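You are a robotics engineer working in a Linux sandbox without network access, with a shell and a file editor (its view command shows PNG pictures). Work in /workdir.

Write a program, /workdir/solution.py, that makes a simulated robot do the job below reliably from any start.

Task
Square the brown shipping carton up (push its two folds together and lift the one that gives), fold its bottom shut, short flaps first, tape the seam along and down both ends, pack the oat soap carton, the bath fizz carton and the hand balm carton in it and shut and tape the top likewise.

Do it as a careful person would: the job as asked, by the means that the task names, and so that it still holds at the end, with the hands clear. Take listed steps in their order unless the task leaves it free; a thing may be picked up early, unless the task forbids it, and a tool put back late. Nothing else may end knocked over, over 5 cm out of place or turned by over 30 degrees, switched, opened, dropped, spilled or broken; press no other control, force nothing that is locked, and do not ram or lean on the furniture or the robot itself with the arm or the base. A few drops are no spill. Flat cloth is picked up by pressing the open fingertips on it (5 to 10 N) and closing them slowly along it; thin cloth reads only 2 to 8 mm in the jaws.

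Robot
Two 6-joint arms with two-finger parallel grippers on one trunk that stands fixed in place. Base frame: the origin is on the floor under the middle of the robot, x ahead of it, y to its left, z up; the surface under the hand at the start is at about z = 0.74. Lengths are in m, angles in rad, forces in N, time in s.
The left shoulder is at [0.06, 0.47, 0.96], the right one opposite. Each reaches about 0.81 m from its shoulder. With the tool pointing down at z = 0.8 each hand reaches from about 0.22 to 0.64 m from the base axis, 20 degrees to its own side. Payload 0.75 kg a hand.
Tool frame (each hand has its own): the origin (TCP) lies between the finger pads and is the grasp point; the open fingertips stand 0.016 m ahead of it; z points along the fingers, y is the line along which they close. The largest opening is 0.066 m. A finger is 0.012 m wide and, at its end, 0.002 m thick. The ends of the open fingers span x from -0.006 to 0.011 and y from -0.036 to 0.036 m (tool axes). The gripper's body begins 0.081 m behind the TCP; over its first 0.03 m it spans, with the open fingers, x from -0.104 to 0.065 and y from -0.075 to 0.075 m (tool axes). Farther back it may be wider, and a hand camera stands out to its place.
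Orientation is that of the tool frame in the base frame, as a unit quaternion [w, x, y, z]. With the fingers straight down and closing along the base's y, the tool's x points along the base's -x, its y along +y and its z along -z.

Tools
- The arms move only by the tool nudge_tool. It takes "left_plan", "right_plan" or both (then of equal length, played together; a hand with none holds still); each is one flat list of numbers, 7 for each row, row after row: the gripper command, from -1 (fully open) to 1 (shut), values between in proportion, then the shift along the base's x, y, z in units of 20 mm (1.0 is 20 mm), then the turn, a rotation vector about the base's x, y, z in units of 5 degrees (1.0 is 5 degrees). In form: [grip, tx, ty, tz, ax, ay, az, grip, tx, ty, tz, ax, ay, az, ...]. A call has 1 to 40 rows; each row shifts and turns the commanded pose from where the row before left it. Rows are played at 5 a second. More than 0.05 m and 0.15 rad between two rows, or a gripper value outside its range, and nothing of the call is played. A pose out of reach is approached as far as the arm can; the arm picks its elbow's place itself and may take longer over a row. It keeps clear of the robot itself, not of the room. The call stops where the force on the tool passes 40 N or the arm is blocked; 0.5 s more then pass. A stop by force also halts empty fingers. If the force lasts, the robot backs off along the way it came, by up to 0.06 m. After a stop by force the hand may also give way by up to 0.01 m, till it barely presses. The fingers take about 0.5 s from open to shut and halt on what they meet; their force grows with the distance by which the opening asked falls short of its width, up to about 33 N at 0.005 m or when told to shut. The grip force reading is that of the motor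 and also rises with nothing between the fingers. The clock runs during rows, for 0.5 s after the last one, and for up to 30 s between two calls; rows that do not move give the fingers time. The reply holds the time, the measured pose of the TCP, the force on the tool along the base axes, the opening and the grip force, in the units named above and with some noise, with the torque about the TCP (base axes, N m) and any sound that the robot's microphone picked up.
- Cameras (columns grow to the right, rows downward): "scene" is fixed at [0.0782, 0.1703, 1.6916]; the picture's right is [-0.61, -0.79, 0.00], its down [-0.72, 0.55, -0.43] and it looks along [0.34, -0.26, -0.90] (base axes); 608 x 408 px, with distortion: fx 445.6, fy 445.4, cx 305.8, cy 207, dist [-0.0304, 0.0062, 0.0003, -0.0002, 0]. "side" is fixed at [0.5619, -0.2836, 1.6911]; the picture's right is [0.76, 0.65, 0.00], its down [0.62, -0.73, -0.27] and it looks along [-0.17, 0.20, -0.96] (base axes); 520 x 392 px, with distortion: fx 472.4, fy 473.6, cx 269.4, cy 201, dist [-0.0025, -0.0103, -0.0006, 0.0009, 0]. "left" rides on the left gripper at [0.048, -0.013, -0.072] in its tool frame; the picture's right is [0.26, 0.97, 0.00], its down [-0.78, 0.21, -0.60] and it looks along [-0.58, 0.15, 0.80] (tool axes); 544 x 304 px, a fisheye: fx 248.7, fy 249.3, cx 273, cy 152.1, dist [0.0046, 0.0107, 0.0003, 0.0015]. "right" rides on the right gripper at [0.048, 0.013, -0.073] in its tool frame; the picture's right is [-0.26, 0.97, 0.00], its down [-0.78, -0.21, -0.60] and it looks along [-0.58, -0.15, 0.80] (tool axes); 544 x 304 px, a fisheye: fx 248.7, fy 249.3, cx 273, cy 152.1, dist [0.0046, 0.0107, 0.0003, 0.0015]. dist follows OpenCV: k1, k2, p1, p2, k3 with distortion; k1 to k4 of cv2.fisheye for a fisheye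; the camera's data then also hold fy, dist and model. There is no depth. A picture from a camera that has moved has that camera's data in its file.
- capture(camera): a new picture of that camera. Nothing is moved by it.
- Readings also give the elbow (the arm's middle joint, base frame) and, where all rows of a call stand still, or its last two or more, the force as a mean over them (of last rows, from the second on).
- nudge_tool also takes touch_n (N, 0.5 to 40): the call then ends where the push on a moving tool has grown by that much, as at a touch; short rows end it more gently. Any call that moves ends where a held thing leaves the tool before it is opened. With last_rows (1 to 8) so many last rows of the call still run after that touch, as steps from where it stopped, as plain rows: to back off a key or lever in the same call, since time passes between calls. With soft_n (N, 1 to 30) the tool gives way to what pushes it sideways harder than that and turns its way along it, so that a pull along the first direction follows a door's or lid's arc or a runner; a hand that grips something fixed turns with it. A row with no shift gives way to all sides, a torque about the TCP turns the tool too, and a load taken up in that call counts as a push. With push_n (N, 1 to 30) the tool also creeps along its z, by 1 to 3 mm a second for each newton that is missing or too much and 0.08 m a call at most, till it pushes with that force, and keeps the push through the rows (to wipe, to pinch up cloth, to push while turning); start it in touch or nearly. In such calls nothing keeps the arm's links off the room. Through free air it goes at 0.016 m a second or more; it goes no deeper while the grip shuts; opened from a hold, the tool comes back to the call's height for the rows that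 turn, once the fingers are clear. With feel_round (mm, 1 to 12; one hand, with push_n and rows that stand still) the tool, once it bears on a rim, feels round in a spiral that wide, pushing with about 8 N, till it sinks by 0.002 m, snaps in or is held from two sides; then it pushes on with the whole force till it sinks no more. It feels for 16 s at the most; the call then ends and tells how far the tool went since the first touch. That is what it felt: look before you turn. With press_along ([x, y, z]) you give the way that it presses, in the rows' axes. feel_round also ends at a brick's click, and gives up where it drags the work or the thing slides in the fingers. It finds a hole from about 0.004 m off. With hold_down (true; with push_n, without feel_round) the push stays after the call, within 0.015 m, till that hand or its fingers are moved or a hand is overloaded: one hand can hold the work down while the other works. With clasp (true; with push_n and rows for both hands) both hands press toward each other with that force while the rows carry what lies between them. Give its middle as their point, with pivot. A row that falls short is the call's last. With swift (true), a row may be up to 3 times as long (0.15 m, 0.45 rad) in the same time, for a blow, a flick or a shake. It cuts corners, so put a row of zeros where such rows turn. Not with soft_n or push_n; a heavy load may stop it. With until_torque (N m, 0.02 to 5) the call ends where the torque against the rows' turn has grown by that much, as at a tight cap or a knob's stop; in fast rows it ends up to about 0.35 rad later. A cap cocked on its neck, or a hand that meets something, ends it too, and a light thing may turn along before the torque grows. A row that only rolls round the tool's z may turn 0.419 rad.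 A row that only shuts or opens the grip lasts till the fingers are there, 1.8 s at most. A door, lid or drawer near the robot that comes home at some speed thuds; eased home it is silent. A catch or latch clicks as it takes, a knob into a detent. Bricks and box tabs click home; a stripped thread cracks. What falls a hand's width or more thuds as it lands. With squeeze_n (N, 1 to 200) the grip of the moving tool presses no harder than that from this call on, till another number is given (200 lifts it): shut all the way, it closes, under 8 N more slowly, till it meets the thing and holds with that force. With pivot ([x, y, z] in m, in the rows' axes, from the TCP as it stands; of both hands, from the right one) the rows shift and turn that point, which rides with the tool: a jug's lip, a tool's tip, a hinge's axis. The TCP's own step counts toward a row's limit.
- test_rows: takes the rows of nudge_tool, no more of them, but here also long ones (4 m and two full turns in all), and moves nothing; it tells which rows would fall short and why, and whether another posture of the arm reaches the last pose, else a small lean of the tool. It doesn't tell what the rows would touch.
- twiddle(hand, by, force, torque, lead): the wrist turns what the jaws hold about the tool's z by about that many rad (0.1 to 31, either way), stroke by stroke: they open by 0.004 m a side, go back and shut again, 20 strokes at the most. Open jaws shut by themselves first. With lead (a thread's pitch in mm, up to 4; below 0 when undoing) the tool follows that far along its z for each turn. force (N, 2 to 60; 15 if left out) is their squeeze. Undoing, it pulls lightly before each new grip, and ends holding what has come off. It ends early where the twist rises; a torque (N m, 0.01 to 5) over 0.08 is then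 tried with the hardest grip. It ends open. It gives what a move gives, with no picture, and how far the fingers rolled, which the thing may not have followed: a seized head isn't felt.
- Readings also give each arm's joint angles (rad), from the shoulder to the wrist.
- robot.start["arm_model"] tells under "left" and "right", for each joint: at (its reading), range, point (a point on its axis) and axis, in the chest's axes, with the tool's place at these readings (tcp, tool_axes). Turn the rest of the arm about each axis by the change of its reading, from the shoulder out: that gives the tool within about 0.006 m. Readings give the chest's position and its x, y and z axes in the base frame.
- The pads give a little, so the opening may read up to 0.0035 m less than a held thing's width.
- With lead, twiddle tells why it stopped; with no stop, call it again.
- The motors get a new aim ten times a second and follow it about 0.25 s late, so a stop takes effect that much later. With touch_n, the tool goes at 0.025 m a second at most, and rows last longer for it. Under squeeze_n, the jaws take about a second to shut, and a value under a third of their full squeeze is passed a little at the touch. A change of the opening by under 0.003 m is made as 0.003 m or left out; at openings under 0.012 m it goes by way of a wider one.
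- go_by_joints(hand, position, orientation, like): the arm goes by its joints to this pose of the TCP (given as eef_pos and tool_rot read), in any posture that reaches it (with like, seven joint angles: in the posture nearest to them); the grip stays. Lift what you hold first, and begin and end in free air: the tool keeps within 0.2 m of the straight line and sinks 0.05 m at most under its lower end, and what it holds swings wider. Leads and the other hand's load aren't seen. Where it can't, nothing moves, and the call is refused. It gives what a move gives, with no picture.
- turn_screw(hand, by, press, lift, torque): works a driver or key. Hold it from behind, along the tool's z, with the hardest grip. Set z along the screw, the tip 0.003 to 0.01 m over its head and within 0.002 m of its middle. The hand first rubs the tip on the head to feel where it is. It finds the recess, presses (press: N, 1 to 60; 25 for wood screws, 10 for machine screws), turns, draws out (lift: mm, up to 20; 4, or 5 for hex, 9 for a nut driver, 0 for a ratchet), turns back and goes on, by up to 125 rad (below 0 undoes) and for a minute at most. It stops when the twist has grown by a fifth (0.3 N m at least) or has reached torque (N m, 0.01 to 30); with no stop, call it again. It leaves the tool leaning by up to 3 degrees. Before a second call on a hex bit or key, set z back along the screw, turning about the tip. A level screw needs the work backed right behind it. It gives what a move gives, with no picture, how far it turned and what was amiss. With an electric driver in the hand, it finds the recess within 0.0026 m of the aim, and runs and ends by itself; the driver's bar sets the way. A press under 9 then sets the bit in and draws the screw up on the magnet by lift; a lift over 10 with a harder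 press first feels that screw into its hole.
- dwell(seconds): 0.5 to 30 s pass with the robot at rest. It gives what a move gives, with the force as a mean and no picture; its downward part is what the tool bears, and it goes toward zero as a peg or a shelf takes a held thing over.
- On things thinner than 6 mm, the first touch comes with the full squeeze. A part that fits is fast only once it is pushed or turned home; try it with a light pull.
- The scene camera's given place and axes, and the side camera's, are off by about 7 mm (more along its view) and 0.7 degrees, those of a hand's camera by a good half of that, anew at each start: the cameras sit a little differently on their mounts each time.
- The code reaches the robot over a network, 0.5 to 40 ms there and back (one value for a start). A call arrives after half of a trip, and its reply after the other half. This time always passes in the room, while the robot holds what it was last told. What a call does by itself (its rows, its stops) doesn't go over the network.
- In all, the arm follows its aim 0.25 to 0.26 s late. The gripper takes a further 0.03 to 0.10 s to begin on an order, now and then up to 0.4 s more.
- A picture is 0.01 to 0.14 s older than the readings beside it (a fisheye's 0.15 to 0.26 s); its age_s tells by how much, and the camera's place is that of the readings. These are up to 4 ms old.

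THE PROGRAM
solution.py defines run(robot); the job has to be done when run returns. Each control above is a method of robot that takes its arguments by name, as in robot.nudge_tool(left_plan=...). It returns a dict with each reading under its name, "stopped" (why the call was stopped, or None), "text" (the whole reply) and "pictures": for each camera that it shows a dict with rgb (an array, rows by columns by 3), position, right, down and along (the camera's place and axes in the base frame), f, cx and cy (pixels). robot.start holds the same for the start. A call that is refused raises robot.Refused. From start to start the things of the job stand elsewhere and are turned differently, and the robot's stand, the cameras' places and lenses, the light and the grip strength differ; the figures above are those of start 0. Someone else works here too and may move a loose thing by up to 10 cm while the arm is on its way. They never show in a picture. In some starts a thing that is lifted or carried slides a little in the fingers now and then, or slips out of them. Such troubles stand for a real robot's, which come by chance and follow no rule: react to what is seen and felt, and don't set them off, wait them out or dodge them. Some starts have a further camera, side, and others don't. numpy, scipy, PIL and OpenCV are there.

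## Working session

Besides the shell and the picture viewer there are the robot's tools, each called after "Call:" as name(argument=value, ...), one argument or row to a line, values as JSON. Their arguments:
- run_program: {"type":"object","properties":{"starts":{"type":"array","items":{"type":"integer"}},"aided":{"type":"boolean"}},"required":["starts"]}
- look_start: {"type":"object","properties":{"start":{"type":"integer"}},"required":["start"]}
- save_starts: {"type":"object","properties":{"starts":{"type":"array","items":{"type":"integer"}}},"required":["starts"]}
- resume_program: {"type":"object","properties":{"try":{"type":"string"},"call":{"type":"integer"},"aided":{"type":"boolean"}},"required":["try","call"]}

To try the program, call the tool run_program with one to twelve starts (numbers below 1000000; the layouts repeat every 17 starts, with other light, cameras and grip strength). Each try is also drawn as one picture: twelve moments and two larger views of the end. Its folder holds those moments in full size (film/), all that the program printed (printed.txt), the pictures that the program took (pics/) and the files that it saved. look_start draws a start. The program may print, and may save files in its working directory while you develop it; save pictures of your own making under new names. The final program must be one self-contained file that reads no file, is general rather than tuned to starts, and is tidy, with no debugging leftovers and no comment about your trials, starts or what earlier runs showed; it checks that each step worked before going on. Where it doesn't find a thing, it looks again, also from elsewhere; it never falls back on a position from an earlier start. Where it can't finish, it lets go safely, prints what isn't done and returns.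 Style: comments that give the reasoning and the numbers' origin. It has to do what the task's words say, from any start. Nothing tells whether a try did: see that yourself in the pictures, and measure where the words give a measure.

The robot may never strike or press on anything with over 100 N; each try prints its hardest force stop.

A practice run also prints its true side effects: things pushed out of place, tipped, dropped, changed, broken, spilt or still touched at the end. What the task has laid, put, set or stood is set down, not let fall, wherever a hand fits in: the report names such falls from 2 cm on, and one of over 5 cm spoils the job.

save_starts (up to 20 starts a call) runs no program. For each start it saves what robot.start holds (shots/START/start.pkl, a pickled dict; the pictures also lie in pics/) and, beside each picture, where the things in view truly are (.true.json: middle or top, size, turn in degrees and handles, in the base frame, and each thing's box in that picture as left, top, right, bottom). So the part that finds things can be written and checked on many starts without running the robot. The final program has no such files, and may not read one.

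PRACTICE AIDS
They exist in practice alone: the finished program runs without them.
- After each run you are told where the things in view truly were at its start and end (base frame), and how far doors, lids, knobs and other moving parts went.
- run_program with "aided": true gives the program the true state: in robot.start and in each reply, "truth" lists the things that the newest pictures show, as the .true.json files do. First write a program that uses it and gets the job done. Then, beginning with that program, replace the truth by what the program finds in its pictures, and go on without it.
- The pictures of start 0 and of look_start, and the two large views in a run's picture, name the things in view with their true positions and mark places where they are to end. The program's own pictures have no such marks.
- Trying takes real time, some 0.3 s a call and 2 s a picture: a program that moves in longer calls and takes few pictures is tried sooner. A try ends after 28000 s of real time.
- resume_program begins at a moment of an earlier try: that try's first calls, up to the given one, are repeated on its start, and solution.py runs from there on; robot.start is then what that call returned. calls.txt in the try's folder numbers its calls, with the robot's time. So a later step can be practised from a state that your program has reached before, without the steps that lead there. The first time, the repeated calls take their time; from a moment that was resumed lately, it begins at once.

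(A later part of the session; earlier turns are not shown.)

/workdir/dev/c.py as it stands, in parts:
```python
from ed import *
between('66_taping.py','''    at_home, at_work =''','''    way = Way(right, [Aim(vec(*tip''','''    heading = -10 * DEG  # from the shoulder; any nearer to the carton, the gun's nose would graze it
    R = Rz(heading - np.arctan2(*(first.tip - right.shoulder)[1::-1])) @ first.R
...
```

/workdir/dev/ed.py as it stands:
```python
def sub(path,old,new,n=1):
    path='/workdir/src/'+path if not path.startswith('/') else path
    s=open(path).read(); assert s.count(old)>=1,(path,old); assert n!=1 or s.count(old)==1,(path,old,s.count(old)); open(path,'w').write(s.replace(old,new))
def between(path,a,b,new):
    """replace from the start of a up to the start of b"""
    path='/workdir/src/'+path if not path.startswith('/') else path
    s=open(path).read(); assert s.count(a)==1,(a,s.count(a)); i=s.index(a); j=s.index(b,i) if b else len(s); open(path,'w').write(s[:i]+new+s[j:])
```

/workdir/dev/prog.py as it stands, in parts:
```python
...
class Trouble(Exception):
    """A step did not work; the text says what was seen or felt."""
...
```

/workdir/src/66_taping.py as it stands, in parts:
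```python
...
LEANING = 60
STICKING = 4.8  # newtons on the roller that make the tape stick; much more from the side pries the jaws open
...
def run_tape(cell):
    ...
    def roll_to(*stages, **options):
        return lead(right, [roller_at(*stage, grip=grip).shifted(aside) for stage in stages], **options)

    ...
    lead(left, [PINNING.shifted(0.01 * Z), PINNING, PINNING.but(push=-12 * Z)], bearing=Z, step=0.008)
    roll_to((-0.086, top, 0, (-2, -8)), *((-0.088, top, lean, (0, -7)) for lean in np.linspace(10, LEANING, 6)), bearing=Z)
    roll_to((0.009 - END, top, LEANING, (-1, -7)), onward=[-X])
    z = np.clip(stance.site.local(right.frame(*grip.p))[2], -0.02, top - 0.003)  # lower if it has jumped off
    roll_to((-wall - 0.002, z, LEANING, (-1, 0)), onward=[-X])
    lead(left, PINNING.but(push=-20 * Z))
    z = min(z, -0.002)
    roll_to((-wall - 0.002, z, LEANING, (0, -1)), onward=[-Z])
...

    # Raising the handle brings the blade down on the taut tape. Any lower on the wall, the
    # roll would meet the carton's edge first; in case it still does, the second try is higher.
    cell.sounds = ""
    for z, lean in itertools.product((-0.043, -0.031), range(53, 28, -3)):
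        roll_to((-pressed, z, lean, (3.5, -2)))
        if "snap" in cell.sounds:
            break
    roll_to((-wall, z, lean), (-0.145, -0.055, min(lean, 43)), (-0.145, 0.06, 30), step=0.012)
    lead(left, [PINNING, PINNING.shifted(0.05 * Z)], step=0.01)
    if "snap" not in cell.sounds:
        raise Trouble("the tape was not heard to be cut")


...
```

```bash
cd /workdir/dev; timeout 570 python3 legs.py 106 2>&1 | tail -30
```

```text
106_start154 bot [' 60(c0.59)', ' 60(c0.69)'] grip [47.9 3.4 1.8 2.0] 32 3r 5r 6r 11r 11r 14r 14r 14r 17r 20r 25r 26r 29s
106_start154 upr ['  ?', '  ?'] grip [48.4 3.4 1.8 2.2] 33 3r 4s 4r 4r 10r 12r 12r 15r 15r 15r 18r 21r 26r 28r 28s 28r 29r 30s
106_start155 bot [' 60(c0.45)', ' 64(c0.42)'] grip [48.8 -2.4 2.0 -3.9] 30 1r 3r 8r 9r 9r 12r 12r 12r 15r 18r 22r 24r 27s
106_start155 upr ['  ?', '  ?'] grip [48.1 0.8 2.0 -3.0] 35 3r 5r 10r 12r 12r 15r 15r 15r 19r 19r 23r 27r 29r 29s 29r 32s
106_start156 bot [' 68(c0.40)', ' 62(c0.60)'] grip [49.2 2.7 2.4 1.5] 35 3r 4r 4r 11r 11r 15r 15r 15r 18r 23r 27r 29r 32s
106_start156 upr ['100(c0.28)', '100(c0.61)'] grip [51.7 3.3 2.4 -1.8] 34 3r 4s 4r 4r 10r 12r 12r 15r 15r 15r 18r 21r 26r 27r 28r 28s 28r 29r 31s
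106_start157 bot [' 62(c0.43)', ' 42(c0.47)'] grip [46.5 3.3 1.1 3.0] 33 3r 5r 10r 11r 11r 14r 14r 14r 14r 18r 18r 22r 27r 30s
106_start157 upr [' 90(c0.44)', ' 44(c0.50)'] grip [46.8 1.8 1.1 2.9] 31 2r 4s 4r 4r 9r 11r 11r 14r 14r 14r 18r 21r 25r 28s
106_start158 bot [' 66(c0.44)', ' 52(c0.44)'] grip [48.4 5.5 1.6 0.9] 38 4r 4r 9r 10r 10r 13r 13r 13r 16r 21r 24r 25r 35s
106_start158 upr ['  ?', '  ?'] grip [47.0 2.7 1.7 2.3] 31 2r 4s 4r 4r 9r 10r 10r 13r 13r 13r 17r 21r 25r 27r 27s 27r 28s
106_start159 bot [' 62(c0.39)', ' 62(c0.41)'] grip [48.3 3.9 1.7 -1.1] 31 2r 4r 9r 10r 10r 13r 13r 13r 16r 19r 23r 25r 28s
106_start159 upr [' 92(c0.44)', '100(c0.52)'] grip [48.1 4.4 1.5 -0.4] 35 3r 3s 3r 5r 10r 12r 12r 16r 16r 16r 19r 22r 27r 29r 29s 29r 30r 32s
106_start160 bot [' 66(c0.43)', ' 62(c0.43)'] grip [48.5 2.7 1.8 1.8] 35 3r 5r 10r 12r 12r 15r 15r 15r 19r 22r 27r 29r 32s
106_start160 upr ['100(c0.44)', '100(c0.48)'] grip [48.4 4.2 1.8 1.3] 33 3r 3s 3r 5r 6r 12r 12r 15r 15r 15r 19r 22r 26r 28r 28s 28r 30s
106_start161 bot [' 64(c0.41)', ' 62(c0.71)'] grip [49.8 4.5 2.0 -0.5] 31 4r 4r 9r 10r 10r 13r 13r 13r 16r 19r 23r 25r 28s
106_start161 upr [' 90(c0.45)', '100(c0.47)'] grip [50.9 4.6 2.0 -4.4] 41 2r 4s 4r 4r 10r 12r 12r 15r 15r 15r 18r 23r 26r 28r 28s 28r 38s
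106_start162 bot [' 62(c0.44)', ' 60(c0.44)'] grip [47.1 2.4 1.3 2.2] 33 3r 5r 10r 12r 12r 16r 16r 16r 20r 24r 27r 29r 30s
106_start162 upr [' 82(c0.48)', ' 98(c0.49)'] grip [48.0 1.8 1.2 2.3] 35 3r 5r 10r 12r 12r 16r 16r 16r 20r 25r 29r 31r 31s 31r 32s
106_start163 bot [' 70(c0.41)', ' 72(c0.42)'] grip [50.9 3.4 2.2 -7.1] 33 3r 5r 5r 12r 12r 15r 15r 15r 18r 21r 25r 27r 30s
106_start163 upr ['100(c0.41)', '100(c0.54)'] grip [53.4 2.5 1.2 -13.4] 35 3r 5r 5r 13r 13r 16r 16r 16r 19r 22r 27r 29r 29s 29r 30r 32s
106_start164 bot [' 62(c0.47)', ' 58(c0.43)'] grip [48.0 1.9 1.9 -1.6] 34 3r 5r 10r 12r 12r 15r 15r 15r 18r 21r 26r 28r 31s
106_start164 upr ['100(c0.46)', '100(c0.57)'] grip [47.6 2.2 1.9 -1.0] 34 2r 4r 5r 12r 12r 15r 15r 15r 18r 22r 27r 28r 28s 28r 29r 31s
106_start165 bot [' 60(c0.41)', ' 60(c0.42)'] grip [47.9 2.2 1.7 0.0] 30 1r 2r 7r 9r 9r 12r 12r 12r 15r 18r 22r 24r 27s
106_start165 upr ['  ?', '  ?'] grip [47.6 1.1 1.7 -0.8] 31 2r 4s 4r 4r 9r 11r 11r 14r 14r 14r 18r 20r 24r 26r 26s 26r 27r 28s
```

```bash
cd /workdir; show(){ awk -v a=$2 -v b=$3 '{ if (match($0,/^#[0-9]+/)) n=substr($0,2,RLENGTH-1)+0; if (n>=a && n<=b) print }' runs/106_start$1/log.txt | cut -c1-${4:-170}; }; echo 163; show 163 794 813; echo 165; show 165 828 857 130
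```

```text
163
#794 nu stand_off:2031 t1139 r[0.427 -0.519 0.992] e[-3 2 -1][0 1 -0] F[0 0 -5] w22 
#795 nu run_tape:2041 t1143 r[0.562 -0.246 1.001] e[-2 4 1][0 -0 -0] F[-2 -1 -5] w22 
#796 nu init:43 t1144 r[0.563 -0.246 1.001] e[-1 4 1][0 -0 -0] F[-3 -1 -5] w22 
#797 ca init:43 t1144   C[0.43, -0.077, 0.792] y-35 t90 bB90 bT90 bW92 fB90 fT90 lB90 lT94 lW88 rB90 rT94 bath[0.421, -0.141, 0.766] y-124 t6 hand[0.391, -0.13, 0.8] y-12
   grip [47.4 10.8 2.6 1.2]
#798 nu run_tape:2071 t1147 l[0.366 -0.116 0.853] e[8 10 7][1 0 0] F[-5 13 27] w66 | r[0.549 -0.232 0.965] e[-2 1 -2][-0 0 -0] F[3 0 -4] w22 
#799 nu run_tape:2072 t1148 r[0.551 -0.235 0.965] e[2 -1 -2][0 -0 0] F[4 1 -4] w22 
#800 nu run_tape:2072 t1149 r[0.549 -0.233 0.967] e[-2 -1 1][-0 0 0] F[0 0 -7] w22 
#801 nu lead:2055 t1152 r[0.523 -0.214 0.970] e[-1 -1 -1][-1 -0 1] F[9 -2 -4] w22 
#802 nu lead:2055 t1154 r[0.522 -0.214 1.019] e[-2 0 3][-0 -0 1] F[5 -2 -6] w22 
#803 nu lead:2055 t1158 r[0.545 -0.233 0.975] e[1 -1 8][0 -0 -0] F[-0 1 -3] w22 
#804 nu lead:2055 t1161 r[0.521 -0.213 0.972] e[-4 0 2][-0 0 2] F[9 -3 -4] w22 
#805 nu bear:515 t1162 r[0.519 -0.212 0.972] e[-5 2 2][-0 0 1] F[9 -2 -4] w22 
#806 nu lead:2055 t1165 r[0.519 -0.209 1.018] e[-6 6 3][0 -0 2] F[5 -3 -6] w22 
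#807 nu lead:2055 t1167 r[0.525 -0.213 1.043] e[-11 13 8][1 1 -0] F[-2 -2 -5] w22 
#808 nu lead:2055 t1169 r[0.504 -0.199 1.037] e[-5 4 1][0 1 0] F[4 2 -4] w22 
#809 nu lead:2058 t1170 r[0.510 -0.207 1.041] e[3 -2 5][0 0 -0] F[-2 -2 -5] w22 
#810 nu lead:2055 t1172 l[0.366 -0.118 0.853] e[9 8 7][1 0 1] F[-2 8 15] w66 
#811 nu lead:2055 t1173 r[0.511 -0.207 1.036] e[3 -4 4][-0 0 0] F[1 -0 7] w22 
#812 nu lead:2055 t1176 r[0.469 -0.175 1.035] e[-0 1 3][0 1 0] F[3 0 6] w22 
#813 nu bear:515 t1177 r[0.469 -0.175 1.035] e[0 1 3][0 0 0] F[2 -1 6] w22 
PRINT Trouble while closing its top: the tape was not heard to unwind
165
#828 nu lead:2055 t1249 r[0.231 0.008 0.970] e[6 -3 -9][-1 0 1] F[0 -2 4] w22 
#829 nu lead:2055 t1250 r[0.218 0.019 0.970] e[4 -3 -11][-0 0 0] F[1 -3 2] w22 
#830 nu lead:2058 t1251 r[0.214 0.022 0.970] e[1 0 -12][0 0 0] F[1 -2 3] w22 
#831 nu lead:2055 t1254 r[0.193 0.036 0.962] e[-2 4 -10][2 0 0] F[0 -3 -4] w22 
#832 nu lead:2055 t1255 l[0.435 -0.108 0.852] e[-0 -0 -0][0 0 0] F[3 -4 24] w50  left hand out of reach, approached as far as the 
#833 nu lead:2055 t1256 r[0.197 0.035 0.958] e[1 1 -9][1 0 -0] F[-0 -0 -3] w22 
#834 nu lead:2055 t1258 r[0.215 0.022 0.950] e[8 -8 -15][0 -0 -1] F[-4 7 -5] w23 
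#835 nu bear:515 t1259 r[0.220 0.018 0.950] e[13 -12 -15][0 -0 -1] F[-4 6 -5] w23 
#836 nu lead:2055 t1262 r[0.222 0.017 0.916] e[14 -13 -10][1 -0 -2] F[-3 4 -2] w24 
#837 nu lead:2055 t1264 r[0.232 0.008 0.924] e[13 -13 -16][0 -0 -1] F[-2 5 -4] w24 
#838 nu lead:2055 t1265 r[0.237 0.004 0.930] e[11 -12 -17][0 -0 -1] F[-2 5 -6] w24 
#839 nu lead:2055 t1267 r[0.243 -0.001 0.937] e[11 -10 -17][1 -0 -1] F[-2 4 -5] w24 
#840 nu lead:2055 t1268 r[0.247 -0.005 0.945] e[10 -9 -15][0 -0 -1] F[-3 5 -6] w24 
#841 nu lead:2055 t1270 r[0.253 -0.009 0.952] e[10 -8 -13][0 -0 -1] F[-4 5 -3] w24 
#842 nu lead:2055 t1271 r[0.258 -0.013 0.957] e[8 -6 -14][1 -1 -1] F[-3 5 -4] w24 
#843 nu lead:2055 t1273 r[0.263 -0.017 0.961] e[6 -4 -14][1 -0 -1] F[-4 6 -4] w24 
#844 nu lead:2055 t1274 r[0.269 -0.022 0.966] e[3 -2 -14][1 0 -1] F[-4 6 -3] w24 
#845 nu lead:2055 t1276 r[0.275 -0.027 0.969] e[1 0 -14][2 0 -1] F[-4 6 -2] w24 
#846 nu lead:2055 t1280 r[0.235 0.007 0.941] e[15 -13 -12][0 -0 -2] F[-0 -3 -4] w24 
#847 nu lead:2055 t1281 r[0.239 0.004 0.943] e[13 -13 -16][-0 -0 -1] F[-2 5 -5] w24 
#848 nu lead:2055 t1283 r[0.244 -0.001 0.949] e[13 -13 -16][-0 -0 -2] F[-2 4 -6] w24 
#849 nu lead:2055 t1284 r[0.249 -0.006 0.954] e[12 -11 -18][0 -0 -1] F[-2 5 -6] w24 
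#850 nu lead:2055 t1286 r[0.256 -0.011 0.959] e[10 -11 -18][0 -0 -2] F[-1 6 -6] w24 
#851 nu lead:2055 t1287 r[0.261 -0.015 0.966] e[10 -9 -16][0 -0 -1] F[-2 5 -5] w24 
#852 nu lead:2055 t1289 r[0.267 -0.020 0.971] e[8 -9 -16][0 -0 -2] F[-2 6 -5] w24 
#853 nu lead:2055 t1290 r[0.273 -0.025 0.975] e[7 -7 -17][1 0 -2] F[-3 6 -5] w24 
#854 nu lead:2055 t1292 r[0.279 -0.030 0.979] e[5 -5 -16][1 0 -1] F[-4 6 -4] w24 
#855 nu lead:2055 t1296 r[0.254 -0.008 1.072] e[9 -4 -12][1 -0 -0] F[1 1 -6] w23 
#856 nu lead:2055 t1298 l[0.429 -0.094 0.855] e[-8 14 -41][5 2 -1] F[1 -1 -0] w50 
PRINT Trouble while closing its top: the tape was not heard to be cut
#857 ca peek:47 t1298   C[0.441, -0.083, 0.792] y-38 t90 bB90 bT90 bW92 fB90 fT90 lB90 lT90 lW88 rT90 rW88 bath[0.427, -0.148, 0.7
MARK 857 call 857
STEP closing its top recover wall 1430s
```

```bash
cd /workdir; show(){ awk -v a=$2 -v b=$3 '{ if (match($0,/^#[0-9]+/)) n=substr($0,2,RLENGTH-1)+0; if (n>=a && n<=b) print }' runs/106_start$1/log.txt | cut -c1-${4:-170}; }; show 165 806 827 150; grep -n "confirm\|find upr" runs/106_start165/log.txt | tail -12 | cut -c1-200; grep -n "confirm\|find upr" runs/106_start163/log.txt | tail -12 | cut -c1-200
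```

```text
#806 nu init:43 t1197 r[0.572 -0.253 1.004] e[1 2 5][0 -0 0] F[-2 -0 -3] w22 
#807 ca init:43 t1197   C[0.439, -0.081, 0.792] y-38 t90 bB90 bT90 bW92 fB90 fT90 lB90 lT90 lW88 rT90 rW88 bath[0.425, -0.146, 0.766] y52 t6 hand[0.39
   grip [51.5 -3.9 1.5 -3.7]
#808 nu run_tape:2071 t1199 l[0.368 -0.117 0.851] e[-2 4 4][1 1 0] F[-9 15 28] w66 | r[0.554 -0.240 0.977] e[-0 0 -4][-0 0 -0] F[2 1 -4] w22 
#809 nu run_tape:2072 t1200 r[0.553 -0.240 0.981] e[-2 1 0][-0 0 0] F[3 1 -4] w22 
#810 nu run_tape:2072 t1201 r[0.554 -0.242 0.982] e[-0 -1 1][0 0 -0] F[2 1 -5] w22 
#811 nu lead:2055 t1204 r[0.529 -0.220 0.987] e[-1 1 1][-0 -0 1] F[7 -2 -5] w22 
#812 nu bear:515 t1205 r[0.526 -0.219 0.988] e[-3 1 2][-0 -0 1] F[8 -2 -4] w22 
#813 nu lead:2055 t1208 r[0.515 -0.202 1.038] e[-20 27 9][2 2 -0] F[-1 0 -5] w22  heard: rip, rip
#814 nu lead:2055 t1210 r[0.531 -0.219 1.063] e[-7 15 12][2 0 -0] F[-3 -1 -5] w22 
#815 nu lead:2055 t1212 r[0.511 -0.206 1.052] e[-4 6 2][1 1 0] F[4 2 -4] w22 
#816 nu lead:2058 t1213 r[0.517 -0.210 1.057] e[5 1 6][1 -0 -0] F[-2 -0 -5] w22 
#817 nu lead:2055 t1215 l[0.369 -0.118 0.851] e[-1 3 4][1 0 -0] F[-4 8 16] w66 
#818 nu lead:2055 t1216 r[0.515 -0.214 1.038] e[-2 -8 -8][-1 1 1] F[0 0 -2] w22 
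#819 nu bear:515 t1217 r[0.520 -0.215 1.037] e[7 -3 -10][1 0 -1] F[4 -0 10] w22 
#820 nu bear:515 t1218 r[0.520 -0.215 1.037] e[7 -3 -10][1 0 -1] F[4 0 11] w22 
#821 nu lead:2055 t1221 r[0.476 -0.181 1.037] e[1 -1 -10][0 1 -0] F[2 -1 6] w22 
#822 nu lead:2055 t1224 l[0.371 -0.120 0.882] e[0 2 -4][1 0 -0] F[-0 -0 -2] w66 
#823 nu lead:2055 t1227 l[0.469 -0.043 0.905] e[1 2 1][0 -0 -0] F[-6 4 0] w50 
#824 nu lead:2055 t1232 r[0.403 -0.124 1.036] e[-1 1 -10][1 1 -0] F[3 2 5] w22  heard: snap
#825 nu lead:2055 t1236 l[0.436 -0.110 0.853] e[-1 -2 6][-0 -1 -0] F[-2 1 20] w50 
#826 nu bear:515 t1237 l[0.438 -0.104 0.853] e[1 4 7][2 -2 -1] F[-4 5 9] w50 
#827 nu lead:2055 t1244 r[0.281 -0.029 1.022] e[5 -0 -8][0 -0 1] F[-0 -1 4] w22 
1003:   find upright n4 (0.12,) found 0.37 at [399 -141] -36.7 off [-6 2] 1.0 truth [2 6] 1.3 h-0.1 skew -2.0 flaps [54 52 0 0] 0.5s
1004:   find upright n4 (0.12,) found 0.39 at [398 -141] -37.1 off [-6 1] 0.6 truth [2 5] 0.9 h0.4 skew -2.4 flaps [84 81 0 0] 0.5s
1005:   find upright n4 (0.12,) found 0.49 at [397 -142] -37.7 off [-6 -0] -0.1 truth [2 3] 0.3 h0.0 skew -2.9 flaps [83 83 25 27] 0.5s
1006:   find upright n4 (0.12,) found 0.52 at [397 -142] -37.8 off [-6 -0] -0.2 truth [2 3] 0.2 h-0.3 skew -2.9 flaps [83 83 43 53] 0.4s
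1007:   find upright n4 (0.12,) found 0.79 at [398 -143] -37.7 off [-5 -0] -0.0 truth [3 4] 0.3 h-0.6 skew -2.9 flaps [96 92 88 89] 0.4s
1008:   find upright n4 (0.12,) found 0.59 at [399 -144] -37.4 off [-4 -0] 0.2 truth [4 4] 0.6 h-2.3 skew -4.7 flaps [90 90 90 90] 0.2s
1039:   confirm upright found 0.74 off [-1.6 1.2] 0.5 truth [1 5] 0.8
1056:   find upright n2 (0.06,) found 0.74 at [388 -143] -38.5 off [-1 -4] -3.1 truth [3 4] 0.5 h-1.1 skew -2.8 flaps [97 92 87 89] 0.2s
1067:   confirm upright found 0.88 off [-0.1 -1.1] 0.3 truth [3 3] 0.8
1094:   find upright n4 (0.12,) found 0.74 at [387 -144] -38.6 off [-0 -0] -0.4 truth [3 3] 0.4 h-0.0 skew -2.7 flaps [89 88 90 90] 0.4s
1095:   find upright n4 (0.12,) found 0.48 at [355 -121] -38.5 off [-39 -3] -0.3 truth [-36 0] 0.5 h4.6 skew -15.9 flaps [90 90 90 90] 0.2s
1193:   find upright n2 (0.06,) found 0.72 at [392 -146] -38.2 off [5 1] 0.4 truth [9 4] 0.8 h-2.8 skew -2.3 flaps [89 88 90 90] 0.1s
951:   find upright n4 (0.12,) found 0.54 at [386 -147] -35.3 off [-5 -1] -0.2 truth [3 -4] -0.3 h2.0 skew -2.3 flaps [88 92 73 81] 0.5s
952:   find upright n4 (0.12,) found 0.35 at [385 -149] -34.4 off [-3 -4] 0.7 truth [4 -6] 0.6 h-2.7 skew -2.1 flaps [0 0 0 0] 0.5s
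953:   find upright n4 (0.12,) found 0.41 at [385 -148] -35.4 off [-4 -2] -0.3 truth [3 -5] -0.4 h-0.5 skew -2.1 flaps [69 53 0 0] 0.5s
954:   find upright n4 (0.12,) found 0.44 at [385 -147] -35.6 off [-5 -2] -0.5 truth [2 -5] -0.6 h2.0 skew -2.0 flaps [86 81 0 0] 0.5s
955:   find upright n4 (0.12,) found 0.59 at [385 -147] -35.3 off [-5 -2] -0.2 truth [3 -4] -0.3 h1.8 skew -2.4 flaps [88 92 24 37] 0.5s
956:   find upright n4 (0.12,) found 0.71 at [386 -147] -35.4 off [-5 -2] -0.3 truth [3 -4] -0.4 h2.0 skew -2.3 flaps [88 94 55 53] 0.5s
957:   find upright n4 (0.12,) found 0.54 at [386 -147] -35.3 off [-5 -1] -0.2 truth [3 -4] -0.3 h2.0 skew -2.3 flaps [88 92 74 81] 0.5s
958:   find upright n4 (0.12,) found 0.51 at [386 -150] -35.8 off [-2 -4] -0.7 truth [5 -6] -0.8 h0.5 skew -2.3 flaps [90 90 90 90] 0.3s
971:   confirm upright found 0.75 off [-0.2 2.0] 0.2 truth [2 -2] -0.2
1003:   find upright n4 (0.12,) found 0.65 at [389 -154] -35.1 off [6 -5] 0.1 truth [10 -7] -0.1 h3.0 skew 0.8 flaps [92 93 93 93] 0.5s
1004:   find upright n4 (0.12,) found 0.64 at [382 -148] -35.7 off [-2 -4] -0.5 truth [1 -6] -0.7 h0.9 skew -4.2 flaps [90 90 90 90] 0.3s
1106:   find upright n2 (0.06,) found 0.63 at [390 -157] -35.1 off [3 -2] 0.0 truth [8 -7] -1.1 h-1.8 skew -2.4 flaps [92 93 93 93] 0.1s
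```

```bash
cd /workdir/dev; python3 - <<'EOF'
from ed import *
sub('66_taping.py','''        roll_to((-pressed, z, lean, (3.5, -2)))
        if "snap" in cell.sounds:
            break
''','''        roll_to((-pressed, z, lean, (3.5, -2)))
        cut = cell.sounds.rfind("snap") > cell.sounds.rfind("rip")  # after the cut, no more comes off the roll
        if cut:
            break
''')
sub('66_taping.py','''    if "snap" not in cell.sounds:
        raise Trouble("the tape was not heard to be cut")''','''    if not cut:
        raise Trouble("the tape was not heard to be cut")''')
sub('66_taping.py','''    roll_to((-pressed, z, LEANING, (STICKING + 0.8, -1)), bearing=X, step=0.002)
    roll_to((-pressed, -0.041, LEANING, (STICKING + 0.8, -2)), onward=[-Z])
''','''    force = STICKING + 0.8  # on this wall the tape is taut, so there is no going back for a harder try
    roll_to((-pressed, z, LEANING, (force, -1)), bearing=X, step=0.002)
    roll_to((-pressed, -0.041, LEANING, (force, -2)), onward=[-Z])
''')
EOF
cd ..; sed -n '/^def run_tape/,/^def tape_holds/p' src/66_taping.py | sed -n '1,60p'; show(){ awk -v a=$2 -v b=$3 '{ if (match($0,/^#[0-9]+/)) n=substr($0,2,RLENGTH-1)+0; if (n>=a && n<=b) print }' runs/106_start$1/log.txt | grep -v "init:43\|^#[0-9]* go" | cut -c1-${4:-170}; }; show 161 100 126 170
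```

```text
def run_tape(cell):
    """Roll the tape up one end wall, along the seam and down the other end wall, and cut it.

    It sticks only where the roller has pressed it, and is then heard to rip off the roll.
    The left hand weighs the carton down against the roller's force.
    """
    left, right = cell.arms
    stance = Stance(cell, cell.carton.mouth, taping(cell))
    stance.styles[left] = 0, 0
    grip, wall, top = hold_gun(cell), END + ROLLER, CARD / 2 + ROLLER
    pressed = wall - 0.011  # where the roller reads when it presses, as the gun gives in the fingers
    # Under load the gun can only swing away from its stop, toward -v. More than 15 mm beside
    # the seam the tape tears off, so each further strip is aimed a little differently.
    aside = (0.004, 0.011, 0.004, 0.016, -0.003)[cell.strips[cell.carton.posture] % 5] * Y
    cell.strips[cell.carton.posture] += 1

    def lead(arm, aims, onward=(), bearing=None, step=0.005):
        # A lag is made up for in the `onward` directions alone: tape does not wind back, and a
        # slack loop gets under the blade. Until it is cut, the tape ties the gun to the carton.
        # So the stroke goes on after a hitch, and the pictures tell afterwards how it came out.
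        try:
            stance.move({arm: aims}, step=step, turn=(2.5 if arm is right else 5) * DEG, rest=2)
            for direction in onward:
                if arm.miss[:3] @ stance.site.R @ direction > 0.003:
                    cell.trim(arm, tries=1, only=stance.site.R @ direction)
            if bearing is not None:
                cell.bear(arm, stance.site.R @ bearing, tries=2 if bearing is Z else 1)
        except Trouble as trouble:
            if right.held is None:
                raise
            print(f"While taping: {trouble}")
            return False
        return True

    def roll_to(*stages, **options):
        return lead(right, [roller_at(*stage, grip=grip).shifted(aside) for stage in stages], **options)

    stance.move({right: roller_at(wall + 0.02, -0.052, grip=grip).shifted(aside), left: ASTRIDE.but(push=-20 * Z)}, step=0.005, rest=2)
    cell.trim(right)
    cell.sounds, unloaded = "", right.bias
    for force in STICKING, STICKING + 1.2:
        roll_to((wall, -0.052), (pressed, -0.048, 0, (-force, 0)), bearing=X)
        roll_to((pressed, -0.04, 0, (-force, 2)), (pressed, -0.003, 0, (0.3 - force, 2)), onward=[Z])
        if "rip" in cell.sounds or force > STICKING:
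            break
        # No tape has come off the roll, so its end did not stick: once more from below, and harder.
        right.bias = unloaded
        roll_to((wall + 0.015, -0.003), (wall + 0.015, -0.052))
    # A roller that presses on a corner jumps off it to either side, so corners are taken lightly.
    # If it still slips back down the wall, it comes down farther in.
    for inset in 0.02, 0.035, 0.05:
        roll_to((wall, top + 0.004, 0, (-2, 2)), onward=[Z])
        right.bias = np.r_[unloaded[:2], right.bias[2:]]  # what the wall took must not carry it too far in
        roll_to((END - inset, top + 0.004, 0, (-1, 0)), onward=[-X, X])
        lead(left, ASTRIDE.but(push=-13 * Z))
        if roll_to((END - inset, top, 0, (-1, -8)), bearing=Z):
            break
    roll_to((0.045, top, 0, (-2, -8)), onward=[-X], bearing=Z)
    if "rip" not in cell.sounds:
        raise Trouble("the tape was not heard to unwind")
#102 nu look:1341 t147 r[0.450 -0.256 0.940] e[0 -1 -1][-0 0 0] F[0 -1 -2] w66 
   find lying n2 (0.06,) found 0.32 at [372 -15] -87.7 off [-71 -13] -12.7 truth [39 5] -0.7 h-3.2 skew 7.7 flaps [0 0 0 0] 0.2s
   find lying n4 (0.12,) found 0.32 at [361 28] -86.7 off [-115 -13] -11.7 truth [-4 -4] 0.3 h6.8 skew 9.6 flaps [0 0 0 0] 0.4s
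   find lying n6 (0.2,) found 0.19 at [440 32] -88.1 off [-98 64] -13.0 truth [-4 75] -1.1 h-7.4 skew 2.0 flaps [0 0 0 0] 0.5s
PRINT Trouble while squaring the carton up: cannot find the carton
#118 ca peek:47 t161   bB0 bT0 bW131 fB0 fT1 lB0 lT2 lW49 rB-0 rT-0 rW49 bath[0.484, 0.281, 0.768] y-52 t0 cart[0.764, -0.165, 0.873] y-88 t0 hand[0.545, 0.334, 0.765] y-
MARK 118 call 118
STEP standing it on its top recover wall 239s
#119 nu back_off:2545 t163 l[0.385 0.096 0.994] e[2 0 -2][0 0 -0] F[3 -3 -0] w66 | r[0.518 -0.262 0.977] e[0 -1 -3][-0 0 -0] F[-0 1 -2] w66 
```

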